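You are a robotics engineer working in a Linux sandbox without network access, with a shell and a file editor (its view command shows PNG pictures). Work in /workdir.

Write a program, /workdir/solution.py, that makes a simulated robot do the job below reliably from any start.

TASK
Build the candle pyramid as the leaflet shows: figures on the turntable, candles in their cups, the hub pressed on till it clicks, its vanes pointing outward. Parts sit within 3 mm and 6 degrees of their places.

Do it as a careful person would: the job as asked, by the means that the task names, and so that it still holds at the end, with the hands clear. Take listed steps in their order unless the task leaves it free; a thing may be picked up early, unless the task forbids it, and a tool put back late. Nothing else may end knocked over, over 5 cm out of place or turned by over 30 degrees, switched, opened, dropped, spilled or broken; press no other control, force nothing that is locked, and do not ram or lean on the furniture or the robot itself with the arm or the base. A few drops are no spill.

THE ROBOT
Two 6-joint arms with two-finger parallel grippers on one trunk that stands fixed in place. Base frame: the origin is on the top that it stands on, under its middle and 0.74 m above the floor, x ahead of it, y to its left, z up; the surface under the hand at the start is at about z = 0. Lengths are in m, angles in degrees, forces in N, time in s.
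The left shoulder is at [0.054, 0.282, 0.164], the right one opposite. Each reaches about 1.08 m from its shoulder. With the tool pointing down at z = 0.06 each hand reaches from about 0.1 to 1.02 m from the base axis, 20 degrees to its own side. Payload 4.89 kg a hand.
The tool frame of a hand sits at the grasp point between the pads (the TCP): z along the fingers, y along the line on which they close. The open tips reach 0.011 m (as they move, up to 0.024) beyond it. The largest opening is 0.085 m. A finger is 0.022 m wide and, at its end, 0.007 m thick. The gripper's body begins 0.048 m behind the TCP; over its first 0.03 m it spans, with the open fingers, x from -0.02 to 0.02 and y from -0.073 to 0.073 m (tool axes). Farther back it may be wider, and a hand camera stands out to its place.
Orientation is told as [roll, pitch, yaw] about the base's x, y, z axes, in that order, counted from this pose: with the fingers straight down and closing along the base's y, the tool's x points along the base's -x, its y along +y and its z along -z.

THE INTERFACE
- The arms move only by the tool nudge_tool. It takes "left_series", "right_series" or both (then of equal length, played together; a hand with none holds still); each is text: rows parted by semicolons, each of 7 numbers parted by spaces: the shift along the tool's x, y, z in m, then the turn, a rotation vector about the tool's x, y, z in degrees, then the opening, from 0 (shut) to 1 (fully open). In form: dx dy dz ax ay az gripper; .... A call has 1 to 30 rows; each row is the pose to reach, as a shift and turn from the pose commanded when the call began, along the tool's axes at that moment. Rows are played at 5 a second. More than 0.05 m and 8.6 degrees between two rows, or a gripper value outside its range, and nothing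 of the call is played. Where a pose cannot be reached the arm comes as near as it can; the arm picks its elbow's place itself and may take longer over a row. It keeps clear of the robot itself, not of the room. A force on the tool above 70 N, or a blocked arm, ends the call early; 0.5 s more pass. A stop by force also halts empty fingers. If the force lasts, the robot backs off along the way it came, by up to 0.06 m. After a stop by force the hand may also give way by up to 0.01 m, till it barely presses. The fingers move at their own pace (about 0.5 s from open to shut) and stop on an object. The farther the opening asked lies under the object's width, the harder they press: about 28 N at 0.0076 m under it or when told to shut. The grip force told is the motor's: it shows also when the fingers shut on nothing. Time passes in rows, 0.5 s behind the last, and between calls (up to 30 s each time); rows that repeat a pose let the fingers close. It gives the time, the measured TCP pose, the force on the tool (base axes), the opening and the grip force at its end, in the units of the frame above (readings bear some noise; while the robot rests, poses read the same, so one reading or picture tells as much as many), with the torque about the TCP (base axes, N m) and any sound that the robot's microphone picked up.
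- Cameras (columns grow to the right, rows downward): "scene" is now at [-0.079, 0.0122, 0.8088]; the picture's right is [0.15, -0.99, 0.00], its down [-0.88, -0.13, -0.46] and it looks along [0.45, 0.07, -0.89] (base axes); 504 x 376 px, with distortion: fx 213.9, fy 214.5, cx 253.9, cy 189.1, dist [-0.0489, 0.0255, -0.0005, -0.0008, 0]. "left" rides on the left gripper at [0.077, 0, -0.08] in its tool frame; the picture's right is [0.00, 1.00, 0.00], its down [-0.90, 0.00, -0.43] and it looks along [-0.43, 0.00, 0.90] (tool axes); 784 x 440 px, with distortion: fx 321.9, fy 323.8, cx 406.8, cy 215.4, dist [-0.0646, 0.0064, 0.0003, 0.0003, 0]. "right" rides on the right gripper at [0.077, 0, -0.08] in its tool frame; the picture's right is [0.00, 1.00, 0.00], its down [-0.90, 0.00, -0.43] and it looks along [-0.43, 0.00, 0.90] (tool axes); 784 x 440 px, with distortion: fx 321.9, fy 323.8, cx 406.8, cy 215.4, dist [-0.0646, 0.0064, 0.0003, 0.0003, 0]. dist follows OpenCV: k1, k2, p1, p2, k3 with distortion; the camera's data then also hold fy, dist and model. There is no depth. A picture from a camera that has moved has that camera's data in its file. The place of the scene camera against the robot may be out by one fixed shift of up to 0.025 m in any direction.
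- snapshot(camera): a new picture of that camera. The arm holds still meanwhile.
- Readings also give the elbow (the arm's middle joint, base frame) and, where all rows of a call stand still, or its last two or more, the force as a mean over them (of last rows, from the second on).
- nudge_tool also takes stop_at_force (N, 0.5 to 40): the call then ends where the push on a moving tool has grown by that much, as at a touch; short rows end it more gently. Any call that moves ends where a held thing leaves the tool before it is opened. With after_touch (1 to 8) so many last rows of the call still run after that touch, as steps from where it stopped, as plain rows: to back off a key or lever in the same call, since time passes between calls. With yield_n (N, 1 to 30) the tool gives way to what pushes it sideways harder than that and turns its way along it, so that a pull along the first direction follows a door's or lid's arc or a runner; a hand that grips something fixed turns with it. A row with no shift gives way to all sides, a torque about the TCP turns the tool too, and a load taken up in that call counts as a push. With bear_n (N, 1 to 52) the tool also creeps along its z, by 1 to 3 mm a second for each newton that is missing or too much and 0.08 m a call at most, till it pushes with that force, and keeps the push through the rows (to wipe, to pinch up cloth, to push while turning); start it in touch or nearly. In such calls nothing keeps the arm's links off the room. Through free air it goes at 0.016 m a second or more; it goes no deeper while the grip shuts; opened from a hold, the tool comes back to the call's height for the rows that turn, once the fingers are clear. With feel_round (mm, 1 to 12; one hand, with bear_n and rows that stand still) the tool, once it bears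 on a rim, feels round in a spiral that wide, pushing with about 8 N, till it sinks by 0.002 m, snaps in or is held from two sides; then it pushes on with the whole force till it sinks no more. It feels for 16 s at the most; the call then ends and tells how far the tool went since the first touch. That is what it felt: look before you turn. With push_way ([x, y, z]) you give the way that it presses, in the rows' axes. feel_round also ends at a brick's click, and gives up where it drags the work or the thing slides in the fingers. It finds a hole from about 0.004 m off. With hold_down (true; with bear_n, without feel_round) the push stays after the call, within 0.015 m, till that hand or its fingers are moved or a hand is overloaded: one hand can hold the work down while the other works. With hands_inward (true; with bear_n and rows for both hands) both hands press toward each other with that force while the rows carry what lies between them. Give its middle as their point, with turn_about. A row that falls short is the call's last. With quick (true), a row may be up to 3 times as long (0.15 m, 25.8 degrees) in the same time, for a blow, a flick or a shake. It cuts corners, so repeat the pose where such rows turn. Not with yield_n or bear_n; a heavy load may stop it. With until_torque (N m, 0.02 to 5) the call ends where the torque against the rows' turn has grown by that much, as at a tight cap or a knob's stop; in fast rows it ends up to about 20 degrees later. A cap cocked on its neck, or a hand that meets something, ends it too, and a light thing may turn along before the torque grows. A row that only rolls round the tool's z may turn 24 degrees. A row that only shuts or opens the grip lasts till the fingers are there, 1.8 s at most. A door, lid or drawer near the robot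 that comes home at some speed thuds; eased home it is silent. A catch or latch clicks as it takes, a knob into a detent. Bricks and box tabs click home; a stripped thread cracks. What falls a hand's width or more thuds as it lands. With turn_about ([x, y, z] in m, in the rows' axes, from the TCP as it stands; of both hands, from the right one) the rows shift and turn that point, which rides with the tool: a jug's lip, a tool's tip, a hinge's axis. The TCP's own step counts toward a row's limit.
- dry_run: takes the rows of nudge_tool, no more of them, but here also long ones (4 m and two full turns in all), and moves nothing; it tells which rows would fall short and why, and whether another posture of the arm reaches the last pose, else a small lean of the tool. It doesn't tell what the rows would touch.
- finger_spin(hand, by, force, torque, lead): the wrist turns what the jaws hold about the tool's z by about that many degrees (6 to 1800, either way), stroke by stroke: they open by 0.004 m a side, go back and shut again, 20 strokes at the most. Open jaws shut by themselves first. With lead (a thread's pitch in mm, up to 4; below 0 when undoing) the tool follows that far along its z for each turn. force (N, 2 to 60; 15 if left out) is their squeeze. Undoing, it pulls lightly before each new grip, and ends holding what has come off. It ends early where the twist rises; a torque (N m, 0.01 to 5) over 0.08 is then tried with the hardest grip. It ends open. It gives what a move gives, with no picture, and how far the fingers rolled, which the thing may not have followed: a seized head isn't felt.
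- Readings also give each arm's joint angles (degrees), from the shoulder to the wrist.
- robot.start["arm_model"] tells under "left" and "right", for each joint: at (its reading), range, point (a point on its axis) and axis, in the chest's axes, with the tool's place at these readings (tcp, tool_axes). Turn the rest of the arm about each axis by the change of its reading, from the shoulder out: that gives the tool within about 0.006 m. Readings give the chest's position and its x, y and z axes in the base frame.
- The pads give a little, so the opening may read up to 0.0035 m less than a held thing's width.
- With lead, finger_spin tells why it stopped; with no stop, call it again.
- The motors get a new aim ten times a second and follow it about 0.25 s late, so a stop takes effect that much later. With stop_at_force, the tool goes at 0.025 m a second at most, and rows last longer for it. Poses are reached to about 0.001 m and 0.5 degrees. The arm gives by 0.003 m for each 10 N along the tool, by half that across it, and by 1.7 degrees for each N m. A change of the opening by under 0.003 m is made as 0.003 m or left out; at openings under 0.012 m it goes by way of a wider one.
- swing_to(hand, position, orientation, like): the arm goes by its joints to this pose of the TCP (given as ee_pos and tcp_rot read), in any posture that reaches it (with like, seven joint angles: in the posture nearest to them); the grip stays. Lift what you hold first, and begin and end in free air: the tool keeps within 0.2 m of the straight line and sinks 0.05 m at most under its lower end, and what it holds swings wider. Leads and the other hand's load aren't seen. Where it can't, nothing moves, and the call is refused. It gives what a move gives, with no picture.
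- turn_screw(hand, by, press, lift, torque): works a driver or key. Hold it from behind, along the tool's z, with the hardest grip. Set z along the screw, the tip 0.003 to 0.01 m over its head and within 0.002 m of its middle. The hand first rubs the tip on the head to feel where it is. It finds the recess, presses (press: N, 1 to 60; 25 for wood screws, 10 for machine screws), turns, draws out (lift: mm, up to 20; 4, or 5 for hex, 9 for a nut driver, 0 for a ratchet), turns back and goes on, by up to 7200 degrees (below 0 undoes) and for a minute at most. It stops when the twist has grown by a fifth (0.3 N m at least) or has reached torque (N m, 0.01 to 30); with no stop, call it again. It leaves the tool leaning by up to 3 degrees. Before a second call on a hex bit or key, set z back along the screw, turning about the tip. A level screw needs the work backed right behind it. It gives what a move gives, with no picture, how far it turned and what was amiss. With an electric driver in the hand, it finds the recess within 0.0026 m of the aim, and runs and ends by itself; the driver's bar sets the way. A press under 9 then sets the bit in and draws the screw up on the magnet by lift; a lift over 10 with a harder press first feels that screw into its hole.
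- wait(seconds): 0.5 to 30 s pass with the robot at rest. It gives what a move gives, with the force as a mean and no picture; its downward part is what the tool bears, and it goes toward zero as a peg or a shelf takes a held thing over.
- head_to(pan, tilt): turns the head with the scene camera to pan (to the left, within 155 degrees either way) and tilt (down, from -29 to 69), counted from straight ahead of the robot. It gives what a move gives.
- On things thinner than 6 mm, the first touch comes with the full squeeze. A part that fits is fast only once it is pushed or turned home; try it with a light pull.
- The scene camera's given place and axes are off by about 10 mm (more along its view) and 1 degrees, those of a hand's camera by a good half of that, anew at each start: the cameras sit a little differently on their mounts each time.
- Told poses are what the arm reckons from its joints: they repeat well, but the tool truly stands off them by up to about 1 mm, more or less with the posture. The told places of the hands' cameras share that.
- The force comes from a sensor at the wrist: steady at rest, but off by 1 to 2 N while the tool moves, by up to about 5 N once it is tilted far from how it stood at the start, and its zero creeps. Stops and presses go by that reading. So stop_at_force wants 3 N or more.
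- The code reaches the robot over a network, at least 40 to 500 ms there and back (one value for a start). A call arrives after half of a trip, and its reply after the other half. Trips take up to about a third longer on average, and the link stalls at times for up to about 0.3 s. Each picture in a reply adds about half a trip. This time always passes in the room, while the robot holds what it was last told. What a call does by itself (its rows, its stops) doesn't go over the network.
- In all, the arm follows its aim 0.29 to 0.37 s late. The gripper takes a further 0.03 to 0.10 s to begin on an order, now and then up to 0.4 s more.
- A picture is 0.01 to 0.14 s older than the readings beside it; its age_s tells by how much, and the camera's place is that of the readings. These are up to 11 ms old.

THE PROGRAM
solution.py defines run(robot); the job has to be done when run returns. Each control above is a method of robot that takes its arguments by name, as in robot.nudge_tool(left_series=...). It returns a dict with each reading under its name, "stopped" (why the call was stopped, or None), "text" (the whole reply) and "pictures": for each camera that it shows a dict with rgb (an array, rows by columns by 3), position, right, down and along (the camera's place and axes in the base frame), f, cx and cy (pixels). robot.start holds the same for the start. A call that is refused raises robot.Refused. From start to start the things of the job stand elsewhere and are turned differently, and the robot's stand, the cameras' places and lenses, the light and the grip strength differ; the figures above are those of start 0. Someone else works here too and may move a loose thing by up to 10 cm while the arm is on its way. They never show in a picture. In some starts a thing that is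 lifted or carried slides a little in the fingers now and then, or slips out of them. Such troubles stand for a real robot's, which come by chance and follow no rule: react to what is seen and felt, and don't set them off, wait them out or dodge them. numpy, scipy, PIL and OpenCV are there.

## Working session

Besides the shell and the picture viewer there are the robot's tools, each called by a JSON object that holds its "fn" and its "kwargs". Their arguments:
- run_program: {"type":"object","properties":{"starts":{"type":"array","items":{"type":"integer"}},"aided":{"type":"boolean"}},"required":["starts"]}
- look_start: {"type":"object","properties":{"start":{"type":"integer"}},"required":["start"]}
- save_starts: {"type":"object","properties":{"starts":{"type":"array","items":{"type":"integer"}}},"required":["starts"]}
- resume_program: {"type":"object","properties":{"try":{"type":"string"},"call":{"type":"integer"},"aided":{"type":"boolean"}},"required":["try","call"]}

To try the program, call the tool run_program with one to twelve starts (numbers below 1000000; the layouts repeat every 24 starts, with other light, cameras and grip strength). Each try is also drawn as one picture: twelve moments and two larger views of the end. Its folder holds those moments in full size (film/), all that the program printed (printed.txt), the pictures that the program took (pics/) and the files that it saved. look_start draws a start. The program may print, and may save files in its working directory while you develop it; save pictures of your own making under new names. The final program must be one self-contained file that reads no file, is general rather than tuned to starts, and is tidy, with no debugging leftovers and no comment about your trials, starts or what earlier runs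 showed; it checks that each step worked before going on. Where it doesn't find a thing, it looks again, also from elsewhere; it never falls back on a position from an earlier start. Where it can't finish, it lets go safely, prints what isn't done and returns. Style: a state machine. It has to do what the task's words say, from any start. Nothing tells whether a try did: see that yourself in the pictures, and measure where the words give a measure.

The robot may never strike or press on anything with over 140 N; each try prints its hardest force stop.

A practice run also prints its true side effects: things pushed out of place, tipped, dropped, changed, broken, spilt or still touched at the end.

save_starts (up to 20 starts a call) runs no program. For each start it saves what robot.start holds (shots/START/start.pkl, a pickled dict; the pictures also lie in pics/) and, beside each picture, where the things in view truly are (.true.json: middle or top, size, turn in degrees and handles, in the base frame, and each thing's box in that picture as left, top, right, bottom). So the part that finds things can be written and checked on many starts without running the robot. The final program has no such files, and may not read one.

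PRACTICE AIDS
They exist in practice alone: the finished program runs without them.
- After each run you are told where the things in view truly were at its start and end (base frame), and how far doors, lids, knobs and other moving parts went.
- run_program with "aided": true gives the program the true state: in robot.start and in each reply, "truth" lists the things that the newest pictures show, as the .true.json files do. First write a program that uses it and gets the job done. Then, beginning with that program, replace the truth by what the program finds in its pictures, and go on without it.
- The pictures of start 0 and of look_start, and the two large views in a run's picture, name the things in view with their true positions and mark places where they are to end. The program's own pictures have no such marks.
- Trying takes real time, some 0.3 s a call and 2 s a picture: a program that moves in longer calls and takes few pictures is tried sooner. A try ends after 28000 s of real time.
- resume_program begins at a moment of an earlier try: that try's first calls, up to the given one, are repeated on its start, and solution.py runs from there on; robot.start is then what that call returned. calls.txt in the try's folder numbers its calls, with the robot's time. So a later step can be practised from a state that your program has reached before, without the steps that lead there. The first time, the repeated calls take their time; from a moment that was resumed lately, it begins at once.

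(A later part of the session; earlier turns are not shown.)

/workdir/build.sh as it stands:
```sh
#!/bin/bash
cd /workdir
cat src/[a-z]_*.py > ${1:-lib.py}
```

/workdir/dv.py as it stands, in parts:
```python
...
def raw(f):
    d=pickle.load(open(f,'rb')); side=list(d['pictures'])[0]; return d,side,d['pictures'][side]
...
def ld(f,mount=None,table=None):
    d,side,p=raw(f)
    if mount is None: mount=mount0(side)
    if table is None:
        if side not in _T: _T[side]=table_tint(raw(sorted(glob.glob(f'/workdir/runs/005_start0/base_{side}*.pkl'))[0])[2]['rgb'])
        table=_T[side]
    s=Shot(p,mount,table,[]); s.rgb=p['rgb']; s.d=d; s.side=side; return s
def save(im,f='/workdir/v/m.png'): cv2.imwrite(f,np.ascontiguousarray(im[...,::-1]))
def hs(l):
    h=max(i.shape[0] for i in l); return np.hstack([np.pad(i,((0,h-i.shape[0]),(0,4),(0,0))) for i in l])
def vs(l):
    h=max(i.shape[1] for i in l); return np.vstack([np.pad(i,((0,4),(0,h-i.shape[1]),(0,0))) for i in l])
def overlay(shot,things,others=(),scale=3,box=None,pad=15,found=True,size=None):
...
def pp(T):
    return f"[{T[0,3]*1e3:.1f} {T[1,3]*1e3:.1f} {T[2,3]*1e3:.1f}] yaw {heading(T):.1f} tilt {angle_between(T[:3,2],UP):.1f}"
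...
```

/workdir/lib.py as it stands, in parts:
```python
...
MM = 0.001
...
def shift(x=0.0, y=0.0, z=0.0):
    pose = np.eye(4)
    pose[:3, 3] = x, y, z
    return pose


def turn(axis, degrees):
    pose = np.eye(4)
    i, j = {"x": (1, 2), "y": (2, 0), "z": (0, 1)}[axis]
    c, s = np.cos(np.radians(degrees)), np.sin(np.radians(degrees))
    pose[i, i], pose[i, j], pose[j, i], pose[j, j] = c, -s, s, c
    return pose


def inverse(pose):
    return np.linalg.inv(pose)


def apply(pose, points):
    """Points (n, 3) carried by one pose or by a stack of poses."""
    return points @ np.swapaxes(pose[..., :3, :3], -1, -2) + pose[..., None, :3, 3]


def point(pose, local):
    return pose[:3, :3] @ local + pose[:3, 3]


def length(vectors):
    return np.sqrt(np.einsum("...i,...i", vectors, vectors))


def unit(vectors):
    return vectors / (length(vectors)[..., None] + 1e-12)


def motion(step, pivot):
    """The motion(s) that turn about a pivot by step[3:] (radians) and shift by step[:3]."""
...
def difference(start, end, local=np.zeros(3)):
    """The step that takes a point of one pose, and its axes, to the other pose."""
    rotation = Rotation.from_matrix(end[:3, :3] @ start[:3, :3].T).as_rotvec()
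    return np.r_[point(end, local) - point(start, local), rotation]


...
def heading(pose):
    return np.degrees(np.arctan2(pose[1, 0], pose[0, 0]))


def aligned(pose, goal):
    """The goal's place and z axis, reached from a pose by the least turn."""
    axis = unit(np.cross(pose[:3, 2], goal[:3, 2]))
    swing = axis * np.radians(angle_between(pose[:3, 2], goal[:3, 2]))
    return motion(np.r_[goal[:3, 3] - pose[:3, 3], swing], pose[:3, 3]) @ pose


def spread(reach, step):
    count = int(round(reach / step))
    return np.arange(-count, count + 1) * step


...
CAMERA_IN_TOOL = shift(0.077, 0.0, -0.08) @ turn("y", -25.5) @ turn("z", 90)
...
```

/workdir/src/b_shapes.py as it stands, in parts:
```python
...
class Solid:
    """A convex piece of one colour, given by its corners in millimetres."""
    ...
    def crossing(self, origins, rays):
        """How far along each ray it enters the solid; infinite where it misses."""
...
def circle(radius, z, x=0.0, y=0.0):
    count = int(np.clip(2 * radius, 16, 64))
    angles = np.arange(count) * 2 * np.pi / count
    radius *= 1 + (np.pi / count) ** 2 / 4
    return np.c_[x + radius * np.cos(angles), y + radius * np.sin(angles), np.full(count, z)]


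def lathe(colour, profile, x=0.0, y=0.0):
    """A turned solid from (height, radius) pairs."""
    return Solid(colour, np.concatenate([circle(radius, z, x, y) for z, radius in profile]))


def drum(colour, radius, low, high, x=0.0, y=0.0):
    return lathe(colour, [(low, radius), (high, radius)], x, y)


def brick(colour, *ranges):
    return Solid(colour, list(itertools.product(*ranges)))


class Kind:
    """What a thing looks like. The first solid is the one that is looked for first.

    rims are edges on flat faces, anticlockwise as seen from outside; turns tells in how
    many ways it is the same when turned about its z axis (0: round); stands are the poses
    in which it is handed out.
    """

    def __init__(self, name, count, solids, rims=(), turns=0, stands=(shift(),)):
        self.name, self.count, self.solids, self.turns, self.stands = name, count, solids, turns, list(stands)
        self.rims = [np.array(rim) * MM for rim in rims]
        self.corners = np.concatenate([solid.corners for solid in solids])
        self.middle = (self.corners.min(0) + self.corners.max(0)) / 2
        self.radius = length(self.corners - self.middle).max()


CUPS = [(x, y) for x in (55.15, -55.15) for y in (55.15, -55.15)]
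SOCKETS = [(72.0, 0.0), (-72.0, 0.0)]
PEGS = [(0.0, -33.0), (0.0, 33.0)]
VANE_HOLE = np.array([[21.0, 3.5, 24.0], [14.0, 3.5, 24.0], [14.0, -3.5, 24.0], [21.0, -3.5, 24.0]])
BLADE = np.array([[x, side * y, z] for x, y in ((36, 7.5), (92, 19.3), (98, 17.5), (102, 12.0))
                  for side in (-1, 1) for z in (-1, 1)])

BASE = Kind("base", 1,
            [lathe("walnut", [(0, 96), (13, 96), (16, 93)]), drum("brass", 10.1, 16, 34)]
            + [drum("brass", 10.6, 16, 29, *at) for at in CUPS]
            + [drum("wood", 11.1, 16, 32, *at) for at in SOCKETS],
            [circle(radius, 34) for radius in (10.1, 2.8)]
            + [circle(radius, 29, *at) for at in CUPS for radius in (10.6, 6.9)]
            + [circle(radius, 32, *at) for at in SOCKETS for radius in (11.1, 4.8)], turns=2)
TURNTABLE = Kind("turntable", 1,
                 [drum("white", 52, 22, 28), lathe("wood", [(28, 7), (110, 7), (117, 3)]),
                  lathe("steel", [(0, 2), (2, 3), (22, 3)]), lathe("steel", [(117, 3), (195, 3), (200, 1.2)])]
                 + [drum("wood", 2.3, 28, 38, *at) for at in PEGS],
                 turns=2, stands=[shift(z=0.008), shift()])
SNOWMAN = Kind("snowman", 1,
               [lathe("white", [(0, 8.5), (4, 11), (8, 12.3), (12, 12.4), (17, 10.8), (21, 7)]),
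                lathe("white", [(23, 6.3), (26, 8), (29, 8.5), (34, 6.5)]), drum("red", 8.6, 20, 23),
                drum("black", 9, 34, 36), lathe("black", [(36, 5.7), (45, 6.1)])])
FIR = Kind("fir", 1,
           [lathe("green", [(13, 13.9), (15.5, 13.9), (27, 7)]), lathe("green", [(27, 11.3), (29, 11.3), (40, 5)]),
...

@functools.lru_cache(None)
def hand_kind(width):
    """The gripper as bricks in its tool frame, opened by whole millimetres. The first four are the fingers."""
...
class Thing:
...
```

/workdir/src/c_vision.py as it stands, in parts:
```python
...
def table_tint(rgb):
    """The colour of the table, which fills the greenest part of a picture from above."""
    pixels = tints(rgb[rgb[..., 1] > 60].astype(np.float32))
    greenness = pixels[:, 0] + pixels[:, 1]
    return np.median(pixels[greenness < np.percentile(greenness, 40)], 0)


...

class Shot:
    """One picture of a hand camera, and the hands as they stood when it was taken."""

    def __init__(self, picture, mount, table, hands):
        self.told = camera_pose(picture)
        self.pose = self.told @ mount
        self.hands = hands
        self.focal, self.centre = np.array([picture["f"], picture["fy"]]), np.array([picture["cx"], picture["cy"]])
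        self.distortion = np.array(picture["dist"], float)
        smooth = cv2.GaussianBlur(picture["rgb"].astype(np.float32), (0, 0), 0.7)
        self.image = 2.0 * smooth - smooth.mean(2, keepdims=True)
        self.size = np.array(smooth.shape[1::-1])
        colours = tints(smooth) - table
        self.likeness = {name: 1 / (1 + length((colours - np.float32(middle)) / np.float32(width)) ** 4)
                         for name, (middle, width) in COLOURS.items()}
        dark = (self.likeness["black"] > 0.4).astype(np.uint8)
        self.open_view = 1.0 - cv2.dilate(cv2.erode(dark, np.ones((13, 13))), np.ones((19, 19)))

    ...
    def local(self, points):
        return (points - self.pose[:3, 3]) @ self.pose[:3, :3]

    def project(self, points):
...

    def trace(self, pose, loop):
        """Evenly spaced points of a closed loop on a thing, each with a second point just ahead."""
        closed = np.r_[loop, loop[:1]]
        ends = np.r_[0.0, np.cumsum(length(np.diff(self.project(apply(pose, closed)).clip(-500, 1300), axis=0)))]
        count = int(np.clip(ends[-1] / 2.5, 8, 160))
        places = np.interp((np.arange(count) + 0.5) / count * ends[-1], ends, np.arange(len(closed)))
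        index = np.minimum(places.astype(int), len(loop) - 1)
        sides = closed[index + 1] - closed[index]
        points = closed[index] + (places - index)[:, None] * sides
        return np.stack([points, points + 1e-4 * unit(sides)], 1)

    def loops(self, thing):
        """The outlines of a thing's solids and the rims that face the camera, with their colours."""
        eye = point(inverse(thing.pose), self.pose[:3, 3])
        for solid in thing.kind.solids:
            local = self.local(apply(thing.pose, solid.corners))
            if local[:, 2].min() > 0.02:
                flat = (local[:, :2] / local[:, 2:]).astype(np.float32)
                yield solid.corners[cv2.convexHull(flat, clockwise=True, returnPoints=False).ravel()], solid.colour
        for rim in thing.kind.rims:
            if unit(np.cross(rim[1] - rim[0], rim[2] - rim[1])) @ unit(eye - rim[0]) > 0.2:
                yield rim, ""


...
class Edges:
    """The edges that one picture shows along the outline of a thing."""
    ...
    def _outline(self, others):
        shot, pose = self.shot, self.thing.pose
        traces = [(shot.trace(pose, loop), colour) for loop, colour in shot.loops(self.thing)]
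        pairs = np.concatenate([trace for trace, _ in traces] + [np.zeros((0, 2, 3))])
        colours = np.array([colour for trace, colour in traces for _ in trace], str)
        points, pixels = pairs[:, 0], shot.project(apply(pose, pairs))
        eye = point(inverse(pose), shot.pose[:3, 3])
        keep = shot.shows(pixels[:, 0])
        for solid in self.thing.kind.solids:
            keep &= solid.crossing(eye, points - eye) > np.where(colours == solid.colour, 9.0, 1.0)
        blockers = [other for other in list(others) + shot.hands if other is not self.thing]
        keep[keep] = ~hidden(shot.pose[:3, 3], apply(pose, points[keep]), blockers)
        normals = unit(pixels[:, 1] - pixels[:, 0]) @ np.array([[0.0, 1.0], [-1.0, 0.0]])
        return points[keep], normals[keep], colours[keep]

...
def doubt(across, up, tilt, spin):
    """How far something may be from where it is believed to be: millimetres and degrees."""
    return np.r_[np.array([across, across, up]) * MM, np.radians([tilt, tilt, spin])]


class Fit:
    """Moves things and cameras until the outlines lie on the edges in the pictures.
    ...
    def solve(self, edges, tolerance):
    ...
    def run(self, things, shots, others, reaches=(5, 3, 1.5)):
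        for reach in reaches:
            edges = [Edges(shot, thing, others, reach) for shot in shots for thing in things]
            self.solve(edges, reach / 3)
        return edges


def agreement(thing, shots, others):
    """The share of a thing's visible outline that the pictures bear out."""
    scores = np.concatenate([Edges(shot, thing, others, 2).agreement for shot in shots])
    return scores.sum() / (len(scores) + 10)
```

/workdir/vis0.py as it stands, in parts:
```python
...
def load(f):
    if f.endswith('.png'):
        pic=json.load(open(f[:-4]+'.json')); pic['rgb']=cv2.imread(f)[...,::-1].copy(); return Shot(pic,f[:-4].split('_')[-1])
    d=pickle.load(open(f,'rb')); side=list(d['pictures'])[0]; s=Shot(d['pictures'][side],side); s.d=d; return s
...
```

View /workdir/v/m.png

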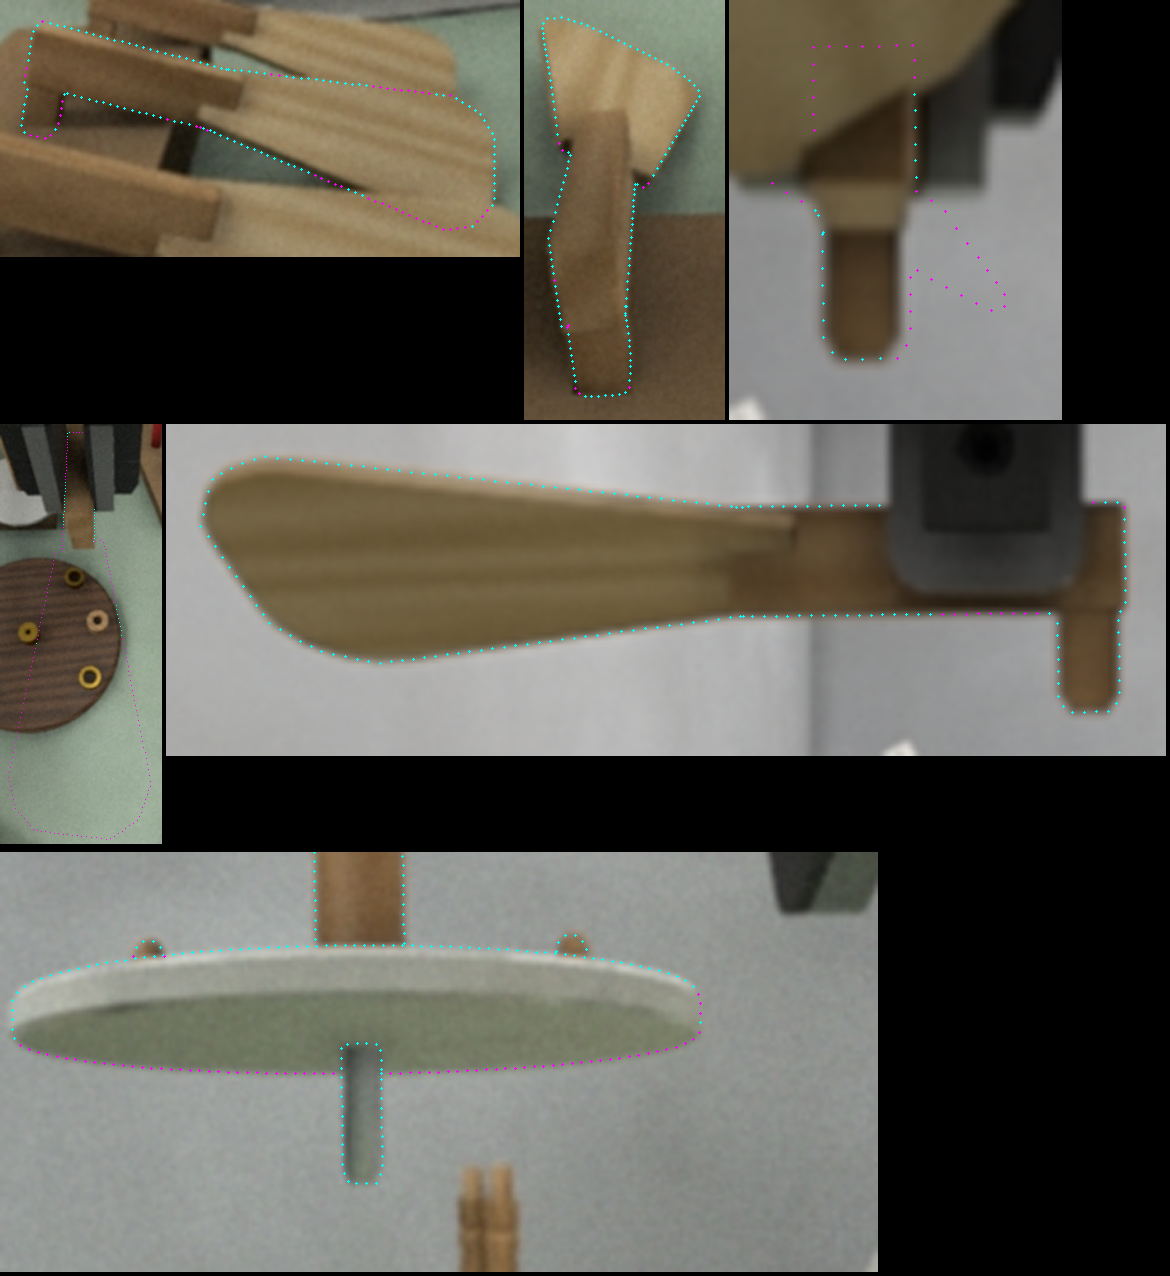

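```bash
cd /workdir && python - <<'E'
s=open('src/b_shapes.py').read()
a=s.index('class Kind:'); b=s.index('@functools.lru_cache')
s=s[:a]+'''class Kind:
    """What a thing looks like. Its first solid is the one that is looked for first.

    rims are edges on its flat faces, anticlockwise as seen from outside. turns tells in how many
    ways it looks the same about its z axis (0: round). stands are the ways in which it is laid
    out and lies those in which it may come to rest after a fall: (roll, pitch, millimetres up).
    """

    def __init__(self, name, count, solids, rims=(), turns=0, stands=((0, 0, 0),), lies=()):
        self.name, self.count, self.solids, self.turns = name, count, solids, turns
        self.rims = [np.array(rim) * MM for rim in rims]
        self.corners = np.concatenate([solid.corners for solid in solids])
        self.middle = (self.corners.min(0) + self.corners.max(0)) / 2
        self.radius = length(self.corners - self.middle).max()
        self.stands, self.lies = ([self._resting(*way) for way in ways] for ways in (stands, lies))

    def _resting(self, roll, pitch, height):
        pose = turn("y", pitch) @ turn("x", roll)
        return shift(z=height * MM - apply(pose, self.corners)[:, 2].min()) @ pose


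CUPS = [(x, y) for x in (55.15, -55.15) for y in (55.15, -55.15)]
SOCKETS = [(72.0, 0.0), (-72.0, 0.0)]
PEGS = [(0.0, -33.0), (0.0, 33.0)]
VANE_HOLE = np.array([[3.6, 3.6, 0], [-3.6, 3.6, 0], [-3.6, -3.6, 0], [3.6, -3.6, 0]]) + [17.5, 0, 24]
BLADE = np.array([[x, side * y, z] for x, y in ((32, 7.6), (91, 19.3), (98, 16.1), (101.7, 9.9))
                  for side in (-1, 1) for z in (-1, 1)])

BASE = Kind("base", 1,
            [lathe("walnut", [(0, 96), (12, 96), (16, 92)]), drum("brass", 10.1, 16, 34)]
            + [drum("brass", 10.6, 16, 29, *at) for at in CUPS]
            + [drum("wood", 11.1, 16, 32, *at) for at in SOCKETS],
            [circle(radius, 34) for radius in (10.1, 2.8)]
            + [circle(radius, 29, *at) for at in CUPS for radius in (10.6, 6.9)]
            + [circle(radius, 32, *at) for at in SOCKETS for radius in (11.1, 4.8)], turns=2)
TURNTABLE = Kind("turntable", 1,
                 [drum("white", 51.7, 21.5, 27.5), lathe("wood", [(27.5, 6.9), (111, 6.9), (117, 3)]),
                  lathe("steel", [(0, 2), (2, 3), (21.5, 3)]), lathe("steel", [(117, 3), (195, 3), (200, 1.2)])]
                 + [lathe("wood", [(27.5, 2.4), (36.5, 2.4), (38, 1.4)], *at) for at in PEGS],
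                 turns=2, stands=[(0, 0, 8), (0, 0, 0), (0, 23.4, 0)], lies=[(0, 106.5, 0)])
SNOWMAN = Kind("snowman", 1,
               [lathe("black", [(36, 5.7), (45, 6.1)]), drum("black", 9, 34, 36), drum("red", 8.6, 20, 23),
                lathe("white", [(0, 8.5), (4, 11), (8, 12.3), (12, 12.4), (17, 10.8), (21, 7)]),
                lathe("white", [(23, 6.3), (26, 8), (29, 8.5), (34, 6.5)])], lies=[(0, 98, 0)])
FIR = Kind("fir", 1,
           [lathe("green", [(13, 13.9), (15.5, 13.9), (27, 7)]), lathe("green", [(27, 11.3), (29, 11.3), (40, 5)]),
            lathe("green", [(40, 8.4), (42, 8.4), (56, 0.7)]), drum("wood", 9, 0, 13)],
           lies=[(0, 102, 0), (0, 70, 0)])
POST = Kind("post", 2,
            [lathe("wood", [(42, 6.8), (85, 7.8), (128, 6.8)]), drum("wood", 8, 14, 30), drum("wood", 8, 141, 158),
             lathe("wood", [(30, 6.8), (36, 8.2), (42, 6.8)]), lathe("wood", [(128, 6.8), (134, 8.2), (141, 6.8)]),
             lathe("wood", [(0, 3.2), (2.5, 4.7), (14, 4.7)]), lathe("wood", [(158, 4.6), (167.5, 4.6), (170, 3.2)])],
            stands=[(0, 0, 8)], lies=[(0, 90, 0)])
CROSSBAR = Kind("crossbar", 1,
                [brick("walnut", (-72, 72), (-9, 9), (0, 12))] + [drum("walnut", 12.7, 0, 12, x) for x in (-72, 0, 72)],
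                [circle(radius, 12, x) for x, radius in ((-72, 5.1), (0, 3.3), (72, 5.1))],
                turns=2, lies=[(90, 0, 0)])
CANDLE = Kind("candle", 4, [lathe("red", [(0, 5.3), (2.5, 6.8), (66, 6.8), (72, 2)])],
              stands=[(0, 0, 8)], lies=[(0, 90, 0)])
HUB = Kind("hub", 1, [drum("red", 26, 0, 24)], [apply(turn("z", 60 * k), VANE_HOLE) for k in range(6)],
           turns=6, lies=[(0, 90, 0), (0, 180, 0)])
VANE = Kind("vane", 6,
            [Solid("wood", apply(turn("x", 31.4), BLADE) + [0, 0, 18]), brick("wood", (-4, 42), (-4, 4), (12, 24)),
             brick("wood", (-3.3, 3.3), (-3.3, 3.3), (0, 12))],
            turns=1, stands=[(-3.5, 16, 0)])
BLOCK = Kind("block", 1, [brick("board", (-40, 40), (-40, 40), (0, 28))], turns=4)
LONG_RACK = Kind("long rack", 1, [brick("board", (-140, 140), (-25, 25), (0, 28))], turns=2)
VANE_RACK = Kind("vane rack", 2, [brick("board", (-85, 85), (-30, 30), (0, 18))], turns=2)
LEAFLET = Kind("leaflet", 1, [Solid("white", [(x, y, z) for x, z in ((-96, 0), (-90, 0), (96, 263), (92, 265))
                                              for y in (-210, 210)])], turns=1)


'''+s[b:]
open('src/b_shapes.py','w').write(s)
s=open('src/c_vision.py').read()
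a=s.index('    def trace('); b=s.index('    def loops(')
s=s[:a]+s[b:]
s=s.replace('''class Shot:''','''def convex_loop(flat):
    return cv2.convexHull(np.ascontiguousarray(flat, np.float32), clockwise=True, returnPoints=False).ravel()


def trace(loop, flat, spacing, most):
    """Points of a closed loop, evenly spaced in its flat picture, each with a second point just ahead."""
    ends = np.r_[0.0, np.cumsum(length(np.roll(flat, -1, 0) - flat))]
    count = int(np.clip(ends[-1] / spacing, 6, most))
    places = np.interp((np.arange(count) + 0.5) / count * ends[-1], ends, np.arange(len(ends)))
    index = np.minimum(places.astype(int), len(loop) - 1)
    sides = (np.roll(loop, -1, 0) - loop)[index]
    points = loop[index] + (places - index)[:, None] * sides
    return np.stack([points, points + 1e-4 * unit(sides)], 1)


class Shot:''')
s=s.replace('''                flat = (local[:, :2] / local[:, 2:]).astype(np.float32)
                yield solid.corners[cv2.convexHull(flat, clockwise=True, returnPoints=False).ravel()], solid.colour
''','''                yield solid.corners[convex_loop(local[:, :2] / local[:, 2:])], solid.colour
''')
s=s.replace('''        traces = [(shot.trace(pose, loop), colour) for loop, colour in shot.loops(self.thing)]
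        pairs = np.concatenate([trace for trace, _ in traces] + [np.zeros((0, 2, 3))])
        colours = np.array([colour for trace, colour in traces for _ in trace], str)
''','''        traces = [(trace(loop, shot.project(apply(pose, loop)).clip(-500, 1300), 2.5, 160), colour)
                  for loop, colour in shot.loops(self.thing)]
        pairs = np.concatenate([pairs for pairs, _ in traces] + [np.zeros((0, 2, 3))])
        colours = np.array([colour for pairs, colour in traces for _ in pairs], str)
''')
s+='''
def probes(kind, pose):
    """For each colour, points of a thing that show it (weights over 0) and points beside them that do not."""
    dice, table = np.random.default_rng(0), {}
    up = pose[2, :3]
    for solid in kind.solids:
        count = int(np.clip(np.sqrt(solid.area) / 0.006, 4, 16))
        first, second = dice.choice(solid.corners, (2, count))
        inside = 0.2 * solid.middle + 0.8 * (first + dice.random((count, 1)) * (second - first))
        loop = solid.corners[convex_loop(apply(pose, solid.corners)[:, :2])]
        pairs = trace(loop, apply(pose, loop)[:, :2], 0.015, 16)
        beside = pairs[:, 0] + (0.005 + 0.03 * np.sqrt(solid.area)) * unit(np.cross(up, pairs[:, 1] - pairs[:, 0]))
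        for other in kind.solids:
            if other.colour == solid.colour:
                beside = beside[np.isinf(other.crossing(beside + up, -up[None]))]
        for points, sign in ((inside, 1.0), (beside, -0.7)):
            table.setdefault(solid.colour, []).extend(np.r_[at, sign * count / len(points)] for at in points)
    return {colour: np.array(rows) for colour, rows in table.items()}


def resemblance(kind, poses, shots):
    """How well the colours in the pictures go with a thing at each of these poses, from -1 to 1."""
    total, seen = np.zeros(len(poses)), np.zeros(len(poses))
    for colour, rows in probes(kind, poses[0]).items():
        points, weights = apply(poses, rows[:, :3]), rows[:, 3]
        seen += 0.5 * np.abs(weights).sum()
        for shot in shots:
            like, shown = shot.glance(colour, points)
            total += ((2 * like - 1) * shown) @ weights
            seen += shown @ np.abs(weights)
    return total / seen


def most_alike(thing, steps, pivot, shots):
    """Moves a thing by that one of the steps which suits the colours best."""
    poses = motion(np.r_[np.zeros((1, 6)), steps], pivot) @ thing.pose
    thing.pose = poses[resemblance(thing.kind, poses, shots).argmax()]


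def level_steps(places, yaws):
    return np.array([[x, y, 0, 0, 0, np.radians(yaw)] for x, y in places for yaw in yaws]).reshape(-1, 6)


def guesses(kind, rest, shots, area, count):
    """The likeliest poses, by colour, of things that rest in this way within an area (low, high)."""
    key = kind.solids[0]
    middle = point(rest, key.middle)
    width = min(cv2.minAreaRect(apply(rest, key.corners)[:, :2].astype(np.float32))[1])
    step = np.clip(width / 5, 0.003, 0.012)
    grid = np.stack(np.meshgrid(*map(np.arange, *area, (step, step)), middle[2]), -1)[:, :, 0]
    like, shown = np.array([shot.glance(key.colour, grid) for shot in shots]).swapaxes(0, 1)
    evidence = cv2.blur((like * shown).sum(0) / (shown.sum(0) + 0.2), (int(0.5 * width / step) | 1,) * 2).ravel()
    places = grid.reshape(-1, 3)[np.argsort(-evidence)[:min(1500, np.sum(evidence > 0.4))], :2] - middle[:2]
    upright = abs(rest[2, 2]) > 0.999
    period = 360 if not upright else 360 / kind.turns if kind.turns else 1
    swing = np.clip(np.degrees(1.5 * step / length((apply(rest, kind.corners) - middle)[:, :2]).max()), 6, 15)
    poses = motion(level_steps(places, np.arange(0, period, swing)), middle) @ rest
    scores = resemblance(kind, poses, shots) if len(poses) else np.zeros(1)
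    for _ in range(count):
        if scores.max() < 0.15:
            return
        thing = Thing(kind, poses[scores.argmax()])
        scores[length(apply(poses, key.middle[None])[:, 0] - point(thing.pose, key.middle)) < max(width, 0.02)] = 0
        finer = level_steps(itertools.product(spread(step, step / 3), repeat=2), spread(swing, swing / 3))
        most_alike(thing, finer, point(thing.pose, key.middle), shots)
        yield thing


def find_spin(thing, shots, others):
    """Tries the ways in which a hub or turntable may be turned about its own axis."""
    if thing.kind in (HUB, TURNTABLE):
        trials = [Thing(thing.kind, thing.pose @ turn("z", angle)) for angle in range(0, 360 // thing.kind.turns, 6)]
        rest = [other for other in others if other is not thing]
        thing.pose = max(trials, key=lambda trial: agreement(trial, shots, rest)).pose


def overlap(thing, other):
    first, second = (point(each.pose, each.kind.solids[0].middle) for each in (thing, other))
    return length(first - second) < 0.012


def search(kind, rests, shots, area, others, count):
    """Up to so many things of one kind that the pictures show in an area, besides the known ones."""
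    trials, found = [], []
    for rest in rests:
        for thing in guesses(kind, rest, shots, area, kind.count + 2):
            Fit([([thing], doubt(4, 1, 1, 5))]).run([thing], shots, others)
            trials.append((agreement(thing, shots, others), thing))
    for score, thing in sorted(trials, key=lambda trial: -trial[0]):
        thing.score = score
        if len(found) < count and not any(overlap(thing, other) for other in others + found):
            found.append(thing)
    return found


def calibrate(views, area):
    """The base, and how each camera truly sits, from pictures of the base: a list for each camera."""
    edges = []
    for shot in sum(views, []):
        for base in guesses(BASE, shift(), [shot], area, 1):
            edges += Fit([([base], doubt(10, 15, 1.5, 10))]).run([base], [shot], [], (6, 4, 3, 2))
            if agreement(base, [shot], []) < 0.5:
                edges.pop()
    base = Thing(BASE, edges[0].thing.pose)
    base.pose = aligned(base.pose, shift(*base.pose[:2, 3]))
    for each in edges:
        if each.thing.pose[:, 0] @ base.pose[:, 0] < 0:
            each.points = apply(turn("z", 180), each.points)
        each.thing = base
    fit = Fit([([base], doubt(30, 0.05, 0.01, 10))] + [(shots, doubt(10, 10, 1, 1)) for shots in views])
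    fit.solve(edges, 30)
    fit.run([base], [each.shot for each in edges], [], (3, 2, 1.5))
    return base, len(edges)

'''
s=s.replace('''    def loops(self''','''    def glance(self, colour, points):
        """How like a colour the picture is at these points, and whether it shows them."""
        u, v = np.moveaxis(np.rint(self.project(points).clip(0, self.size - 1)).astype(int), -1, 0)
        return self.likeness[colour][v, u], self.open_view[v, u]

    def loops(self''')
s=s.replace("self.open_view = 1.0 - cv2.dilate(cv2.erode(dark, np.ones((13, 13))), np.ones((19, 19)))","self.open_view = np.pad(1 - cv2.dilate(cv2.erode(dark, np.ones((23, 23))), np.ones((31, 31)))[1:-1, 1:-1], 1)")
open('src/c_vision.py','w').write(s)
E
./build.sh; cat > t.py <<'E'
from dv import *
AREA=((-0.06,-0.66),(0.74,0.66))
def get(st):
    V=[]
    for side in ('right','left'):
        fs=sorted(glob.glob(f'runs/010_start{st}/*_{side}.pkl')); tab=table_tint(raw(fs[0])[2]['rgb'])
        S=[ld(f,np.eye(4),tab) for f in fs]
        for s in S: s.hands=[Thing(hand_kind(85),s.told@inverse(CAMERA_IN_TOOL))]
        V.append(S)
    t=time.time(); B,n=calibrate(V,AREA); print(st,round(time.time()-t,1),n,pp(B.pose),[t for t in V[0][0].d['truth'] if 'base' in t['name']][0]['centre'],[round(float(agreement(B,[s],[])),2) for s in sum(V,[])])
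    for S in V:
        m=difference(np.eye(4),inverse(S[0].told)@S[0].pose); print('   ',m[:3]*1e3,np.degrees(m[3:]))
    return V,B
if __name__=='__main__':
  for st in (14,5,7,9,13,20):
    V,B=get(st); pickle.dump(([inverse(S[0].told)@S[0].pose for S in V],B.pose),open(f'v/cal{st}.pkl','wb'))
E
time python t.py
```

```text
14 0.9 11 [261.5 14.8 -0.0] yaw 9.8 tilt 0.0 [0.262, 0.016, 0.017] [0.44, 0.52, 0.51, 0.51, 0.47, 0.44, 0.46, 0.31, 0.26, 0.2, 0.26, 0.24, 0.2]
    [-1.5838  0.7151  5.7979] [-0.5418  0.5342  0.066 ]
    [-100.2781   78.6155 -373.6662] [-4.1234  9.512  12.5291]
5 1.1 12 [222.1 -84.5 0.0] yaw 52.1 tilt 0.1 [0.224, -0.083, 0.017] [0.46, 0.32, 0.29, 0.31, 0.29, 0.3, 0.28, 0.19, 0.0, 0.18, 0.2, 0.17, 0.19]
    [ -0.3524 -19.1653 -15.1563] [-2.2701 -0.4744 -0.5081]
    [27.7436 46.0309 27.4441] [2.5688 1.2983 1.5943]
7 1.1 13 [340.1 39.6 0.0] yaw -3.6 tilt 0.0 [0.341, 0.04, 0.017] [0.82, 0.91, 0.88, 0.87, 0.88, 0.82, 0.92, 0.29, 0.24, 0.36, 0.42, 0.43, 0.52]
    [ 3.5668 -1.6165 -0.7921] [ 0.5191 -0.244   0.2414]
    [27.8812 13.437   6.4267] [ 2.2598 -4.7156  2.1997]
9 1.0 12 [320.1 -73.9 0.0] yaw 166.3 tilt 0.0 [0.314, -0.073, 0.017] [0.31, 0.31, 0.27, 0.45, 0.27, 0.42, 0.24, 0.2, 0.05, 0.21, 0.15, 0.2, 0.16]
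    [-0.4162 -9.6517 -5.4319] [-0.8524 -0.3005  1.5135]
    [-102.0888  114.2248  -66.396 ] [ 15.5105  14.7924 -19.2427]
13 1.0 12 [335.0 24.4 0.0] yaw -77.9 tilt 0.1 [0.335, 0.022, 0.017] [0.24, 0.4, 0.28, 0.37, 0.32, 0.3, 0.24, 0.0, 0.0, 0.0, 0.0, 0.0, 0.0]
    [-12.9278  17.3893 -28.993 ] [ 1.3381  0.6859 -0.4425]
    [1745.8333 -598.0862 -345.24  ] [-28.38    32.469   24.7473]
20 1.0 12 [204.7 -82.6 0.0] yaw 24.4 tilt 0.1 [0.204, -0.082, 0.017] [0.39, 0.25, 0.28, 0.28, 0.24, 0.33, 0.26, 0.19, 0.0, 0.2, 0.21, 0.2, 0.17]
    [ 4.8098 11.0211 -2.2045] [ 1.0602 -1.3526  0.4738]
    [160.6691 275.5534 -98.61  ] [ 5.8047 -4.8169 14.8989]
real	0m12.372s
user	0m11.757s
sys	0m0.679s
```

```bash
cd /workdir && cat > t2.py <<'E'
from dv import *
from t import AREA
PAL=dict(table=(120,200,120),white=(255,255,255),black=(60,0,90),wood=(255,200,90),walnut=(120,60,20),brass=(255,255,0),red=(255,0,0),green=(0,110,0))
def cm(s):
    L=np.array([s.likeness[k] for k in PAL]); return (np.array(list(PAL.values()))[L.argmax(0)]*L.max(0)[...,None]).astype(np.uint8)[::-1,::-1]
if __name__=='__main__':
  ims=[]
  for st in (14,5,13):
    for side in ('right','left'):
        fs=sorted(glob.glob(f'runs/010_start{st}/*_{side}.pkl')); tab=table_tint(raw(fs[0])[2]['rgb'])
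        S=[ld(f,np.eye(4),tab) for f in fs]; o=[]
        for s in S:
            for b in guesses(BASE,shift(),[s],AREA,1):
                r=resemblance(BASE,b.pose[None],[s])[0]; h=heading(b.pose)
                Fit([([b], doubt(10, 15, 1.5, 10))]).run([b], [s], [], (6, 4, 3, 2)); o.append(f'{h:.0f}/{heading(b.pose):.0f} r{r:.2f} a{agreement(b,[s],[]):.2f}')
        print(st,[t for t in S[0].d['truth'] if 'base' in t['name']][0]['yaw'],o); ims.append(cm(S[1]))
  save(vs([hs(ims[i:i+2]) for i in (0,2,4)]))
E
python t2.py
```

```text
14 90.0 ['0/-0 r0.33 a0.74', '0/-0 r0.37 a0.79', '0/-0 r0.26 a0.77', '0/-0 r0.38 a0.76', '0/-0 r0.31 a0.74', '0/-0 r0.29 a0.71', '89/90 r0.38 a0.91']
14 90.0 ['89/90 r0.37 a0.90', '89/90 r0.38 a0.90', '89/90 r0.27 a0.84', '89/90 r0.33 a0.91']
5 -92.0 ['0/-2 r0.35 a0.74', '89/88 r0.41 a0.91', '89/88 r0.31 a0.89', '179/178 r0.30 a0.77', '89/88 r0.29 a0.88', '0/-2 r0.30 a0.68', '89/88 r0.43 a0.91']
5 -92.0 ['86/87 r0.36 a0.89', '89/88 r0.37 a0.90', '89/87 r0.35 a0.89', '89/87 r0.38 a0.90', '89/88 r0.37 a0.89']
13 -85.0 ['7/6 r0.32 a0.73', '97/96 r0.42 a0.91', '97/96 r0.33 a0.87', '97/96 r0.40 a0.89', '97/96 r0.41 a0.89', '97/96 r0.33 a0.84', '97/96 r0.40 a0.91']
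13 -85.0 ['97/96 r0.38 a0.91', '97/95 r0.35 a0.90', '97/95 r0.32 a0.89', '97/95 r0.33 a0.84', '97/96 r0.40 a0.92']
```

View /workdir/v/m.png

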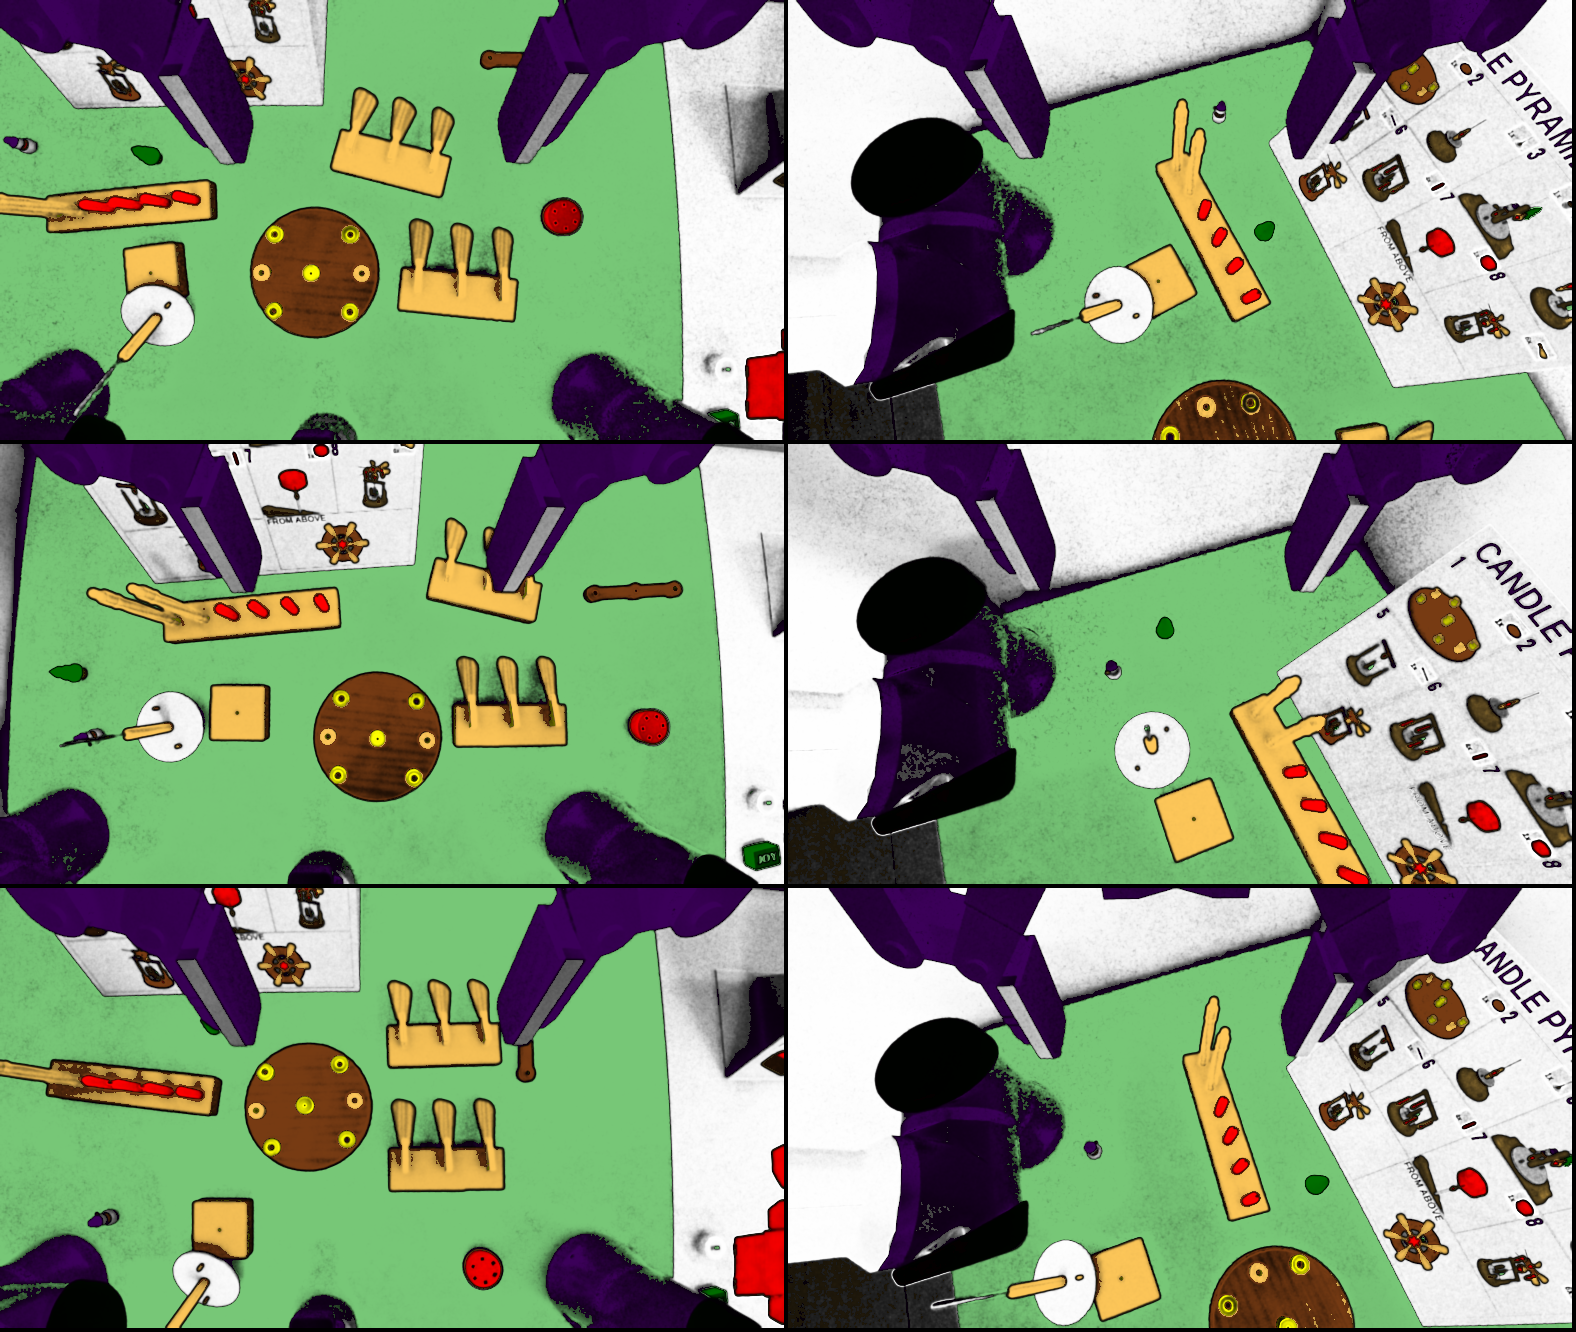

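```bash
cd /workdir && python - <<'E'
s=open('src/c_vision.py').read()
a=s.index('def find_spin'); b=s.index('def overlap')
s=s[:a]+'''def find_spin(thing, shots, others):
    """Tells by the edges how a thing whose outline is round is turned about its own axis."""
    step = {BASE: 90, HUB: 6, TURNTABLE: 5}.get(thing.kind)
    if step:
        trials = [Thing(thing.kind, thing.pose @ turn("z", angle)) for angle in range(0, 360 // thing.kind.turns, step)]
        rest = [other for other in others if other is not thing]
        thing.pose = max(trials, key=lambda trial: agreement(trial, shots, rest)).pose


def settle(thing, shots, others, doubts):
    """Fits a thing that was found by its colours, and tells how well it agrees."""
    Fit([([thing], doubts)]).run([thing], shots, others, (5, 3))
    find_spin(thing, shots, others)
    Fit([([thing], doubts)]).run([thing], shots, others, (2, 1.5))
    return agreement(thing, shots, others)


'''+s[b:]
s=s.replace('''            Fit([([thing], doubt(4, 1, 1, 5))]).run([thing], shots, others)
            trials.append((agreement(thing, shots, others), thing))''','''            trials.append((settle(thing, shots, others, doubt(4, 1, 1, 5)), thing))''')
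s=s.replace('''            edges += Fit([([base], doubt(10, 15, 1.5, 10))]).run([base], [shot], [], (6, 4, 3, 2))
            if agreement(base, [shot], []) < 0.5:
                edges.pop()
''','''            if settle(base, [shot], [], doubt(10, 15, 1.5, 10)) > 0.65:
                edges.append(Edges(shot, base, [], 2))
''')
open('src/c_vision.py','w').write(s)
E
./build.sh; time python t.py; cat > t3.py <<'E'
from dv import *
from t import AREA
NAMES={'pyramid base':BASE,'turntable':TURNTABLE,'turned fir':FIR,'snowman':SNOWMAN,'turned post':POST,'small candle':CANDLE,'crossbar':CROSSBAR,'fan vane':VANE}
def get(st):
    M,Bp=pickle.load(open(f'v/cal{st}.pkl','rb')); V=[]
    for side,m in zip(('right','left'),M):
        fs=sorted(glob.glob(f'runs/010_start{st}/*_{side}.pkl')); tab=table_tint(raw(fs[0])[2]['rgb'])
        S=[ld(f,m,tab) for f in fs]
        for s in S: s.hands=[Thing(hand_kind(85),s.told@inverse(CAMERA_IN_TOOL))]
        V+=S
    truth={(t['name'],tuple(t['centre'])) for s in V for t in s.d['truth']}
    return V,Thing(BASE,Bp),truth
if __name__=='__main__':
  ims=[]
  for st in map(int,sys.argv[1:]):
    V,B,truth=get(st); W=[B]; print('start',st)
    for K in (LEAFLET,TURNTABLE,BLOCK,LONG_RACK,VANE_RACK,HUB,CROSSBAR,FIR,SNOWMAN,CANDLE,POST,VANE):
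        t=time.time(); F=search(K,K.stands,V,AREA,W,K.count+1)
        print(f'  {K.name} {time.time()-t:.1f}s',' | '.join(f'{f.score:.2f} '+(f'e{min(length(f.middle-c) for n,c in truth if NAMES[n] is K)*1e3:.1f}' if K in NAMES.values() else pp(f.pose)) for f in F))
        W+=F[:K.count]
    ims.append(hs([overlay(V[i],W,W,scale=1,box=[0,0,784,440]) for i in (1,8)]))
    pickle.dump([(w.kind.name,w.pose) for w in W],open(f'v/w{st}.pkl','wb'))
  save(vs(ims))
E
python t3.py 14 5 13
```

```text
14 1.2 10 [261.6 14.8 -0.1] yaw 89.7 tilt 0.0 [0.262, 0.016, 0.017] [0.84, 0.92, 0.9, 0.9, 0.88, 0.83, 0.91, 0.9, 0.82, 0.89, 0.74, 0.83, 0.9]
    [-1.4316  1.4732  6.2289] [-0.4555  0.5114  0.1292]
    [ 2.7633 -1.1493  2.4887] [-0.1841 -0.5306  0.0709]
5 1.2 11 [223.9 -84.3 0.0] yaw 87.8 tilt 0.0 [0.224, -0.083, 0.017] [0.86, 0.91, 0.89, 0.89, 0.88, 0.81, 0.92, 0.89, 0.0, 0.89, 0.9, 0.89, 0.89]
    [-0.0542 -4.6856 -2.0444] [-0.1476 -0.19    0.1142]
    [ 2.2804 -4.729  -2.3787] [ 0.0513 -0.2395 -0.4253]
7 1.3 11 [340.2 39.5 0.0] yaw -3.7 tilt 0.0 [0.341, 0.04, 0.017] [0.83, 0.91, 0.89, 0.87, 0.88, 0.82, 0.92, 0.9, 0.86, 0.9, 0.89, 0.79, 0.93]
    [ 3.6717 -1.6334 -0.9111] [ 0.5137 -0.2682  0.2608]
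    [-2.3608 -2.1242  9.4614] [-0.1052  0.2522  0.1189]
9 1.2 11 [315.0 -74.4 -0.1] yaw -97.7 tilt 0.0 [0.314, -0.073, 0.017] [0.88, 0.9, 0.89, 0.86, 0.84, 0.84, 0.87, 0.89, 0.56, 0.9, 0.86, 0.85, 0.9]
    [ 1.1299 -0.6587  2.1966] [ 0.4939  0.0633 -0.4486]
    [ 0.0972 -5.1514  8.3389] [ 0.3833 -0.2846 -0.5059]
13 1.2 11 [335.3 22.2 -0.0] yaw 95.4 tilt 0.0 [0.335, 0.022, 0.017] [0.82, 0.91, 0.87, 0.89, 0.89, 0.83, 0.9, 0.9, 0.89, 0.9, 0.89, 0.84, 0.92]
    [2.9242 0.3192 2.327 ] [ 0.3706 -0.6379  0.4379]
    [ 2.1995  0.5264 -9.6559] [-0.641   0.7866  0.3674]
20 1.1 11 [204.4 -82.9 0.0] yaw 89.5 tilt 0.0 [0.204, -0.082, 0.017] [0.83, 0.87, 0.84, 0.86, 0.84, 0.81, 0.88, 0.87, 0.0, 0.88, 0.87, 0.89, 0.88]
    [-0.6261 -1.1101  9.1908] [-0.5277 -0.0249  0.0094]
    [-4.677   1.6757  3.6389] [ 0.1691 -0.3581 -0.0925]
start 14
  leaflet 2.8s 0.29 [269.7 -642.8 3.4] yaw -88.0 tilt 4.7 | 0.06 [675.2 -61.8 0.1] yaw 37.0 tilt 0.6
  turntable 14.4s 0.84 e2.2 | 0.17 e993.0
  block 0.3s 0.60 [259.7 259.3 -1.3] yaw 7.0 tilt 2.0 | 0.34 [213.2 -238.9 -1.6] yaw -5.5 tilt 9.8
  long rack 0.6s 0.47 [359.0 312.7 1.3] yaw 94.6 tilt 4.8 | 0.30 [220.5 -254.5 -4.6] yaw 83.9 tilt 6.7
  vane rack 0.5s 0.51 [226.9 -209.8 1.6] yaw 83.8 tilt 0.8 | 0.50 [425.3 -100.8 2.0] yaw 76.8 tilt 0.6 | 0.39 [355.3 384.0 -1.1] yaw 94.1 tilt 1.0
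  hub 1.0s 0.51 [342.0 -363.2 1.7] yaw 108.6 tilt 5.1 | 0.18 [369.5 283.5 -0.6] yaw 49.9 tilt 0.4
  crossbar 2.8s 0.91 e2.8 | 0.52 e20.1
  fir 0.2s 0.78 e1.7
  snowman 0.2s 0.52 e2.1
  candle 0.5s 0.86 e2.5 | 0.81 e2.0 | 0.77 e1.9 | 0.75 e2.3 | 0.20 e504.7
  post 0.9s 0.77 e2.8 | 0.75 e2.3 | 0.34 e32.9
  vane 3.3s 0.85 e1.7 | 0.46 e66.7 | 0.46 e75.4 | 0.43 e28.9 | 0.40 e347.0 | 0.37 e303.4 | 0.35 e48.4
start 5
  leaflet 2.5s 0.22 [549.4 83.0 1.8] yaw 5.5 tilt 1.9 | 0.06 [145.0 575.7 -0.1] yaw 110.5 tilt 0.3
  turntable 14.2s 0.87 e1.0 | 0.25 e413.3
  block 0.3s 0.73 [259.6 123.6 -1.1] yaw 0.0 tilt 2.1 | 0.18 [446.9 -249.7 3.3] yaw 15.6 tilt 1.4
  long rack 0.6s 0.47 [407.8 116.8 -1.3] yaw 95.2 tilt 2.4 | 0.35 [237.0 -260.1 -4.5] yaw 90.0 tilt 3.0
  vane rack 0.5s 0.58 [241.0 -299.0 3.6] yaw 90.0 tilt 2.9 | 0.54 [447.5 -251.1 1.7] yaw 76.9 tilt 1.9 | 0.42 [409.2 163.6 -8.1] yaw 95.2 tilt 3.2
  hub 0.3s 0.47 [233.6 -516.6 1.2] yaw 56.6 tilt 4.2
  crossbar 2.5s 0.92 e0.9 | 0.49 e24.4
  fir 0.2s 0.77 e1.1
  snowman 0.5s 0.58 e2.0 | 0.07 e243.4
  candle 0.6s 0.92 e2.9 | 0.92 e3.0 | 0.92 e2.7 | 0.90 e3.2 | 0.17 e510.7
  post 0.9s 0.84 e0.9 | 0.82 e0.7 | 0.49 e158.9
  vane 3.0s 0.90 e1.0 | 0.87 e1.2 | 0.48 e74.6 | 0.39 e284.7 | 0.39 e22.7 | 0.31 e70.6 | 0.24 e68.9
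start 13
  leaflet 2.5s 0.34 [357.6 -644.1 1.7] yaw -84.6 tilt 3.9 | 0.10 [688.6 -60.2 0.7] yaw 43.8 tilt 0.5
  turntable 15.1s 0.91 e1.2 | 0.20 e873.2
  block 0.3s 0.54 [154.9 149.9 -1.5] yaw 0.2 tilt 1.0 | 0.33 [228.4 -228.0 -3.6] yaw 0.9 tilt 5.0
  long rack 0.6s 0.43 [366.0 304.0 5.8] yaw 82.7 tilt 3.1 | 0.31 [354.3 197.1 5.8] yaw 83.3 tilt 2.8
  vane rack 0.5s 0.61 [238.2 -191.3 -1.7] yaw 89.5 tilt 5.4 | 0.58 [427.4 -189.4 0.2] yaw 92.1 tilt 2.9 | 0.40 [360.1 247.9 3.1] yaw 83.2 tilt 3.6
  hub 0.7s 0.44 [89.9 -240.1 2.5] yaw 95.7 tilt 4.4 | 0.12 [372.7 325.5 0.3] yaw 37.6 tilt 0.3
  crossbar 2.7s 0.84 e1.0 | 0.47 e18.3
  fir 0.1s 0.83 e1.2
  snowman 0.3s 0.60 e0.4 | 0.01 e859.6
  candle 0.5s 0.93 e3.2 | 0.92 e2.7 | 0.89 e2.0 | 0.88 e1.5 | 0.07 e891.2
  post 0.9s 0.78 e0.9 | 0.73 e0.8 | 0.22 e192.5
  vane 2.9s 0.56 e344.1 | 0.51 e69.5 | 0.45 e350.6 | 0.42 e74.1 | 0.40 e75.4 | 0.38 e51.9 | 0.36 e346.8
real	0m13.438s
user	0m13.068s
sys	0m0.560s
```

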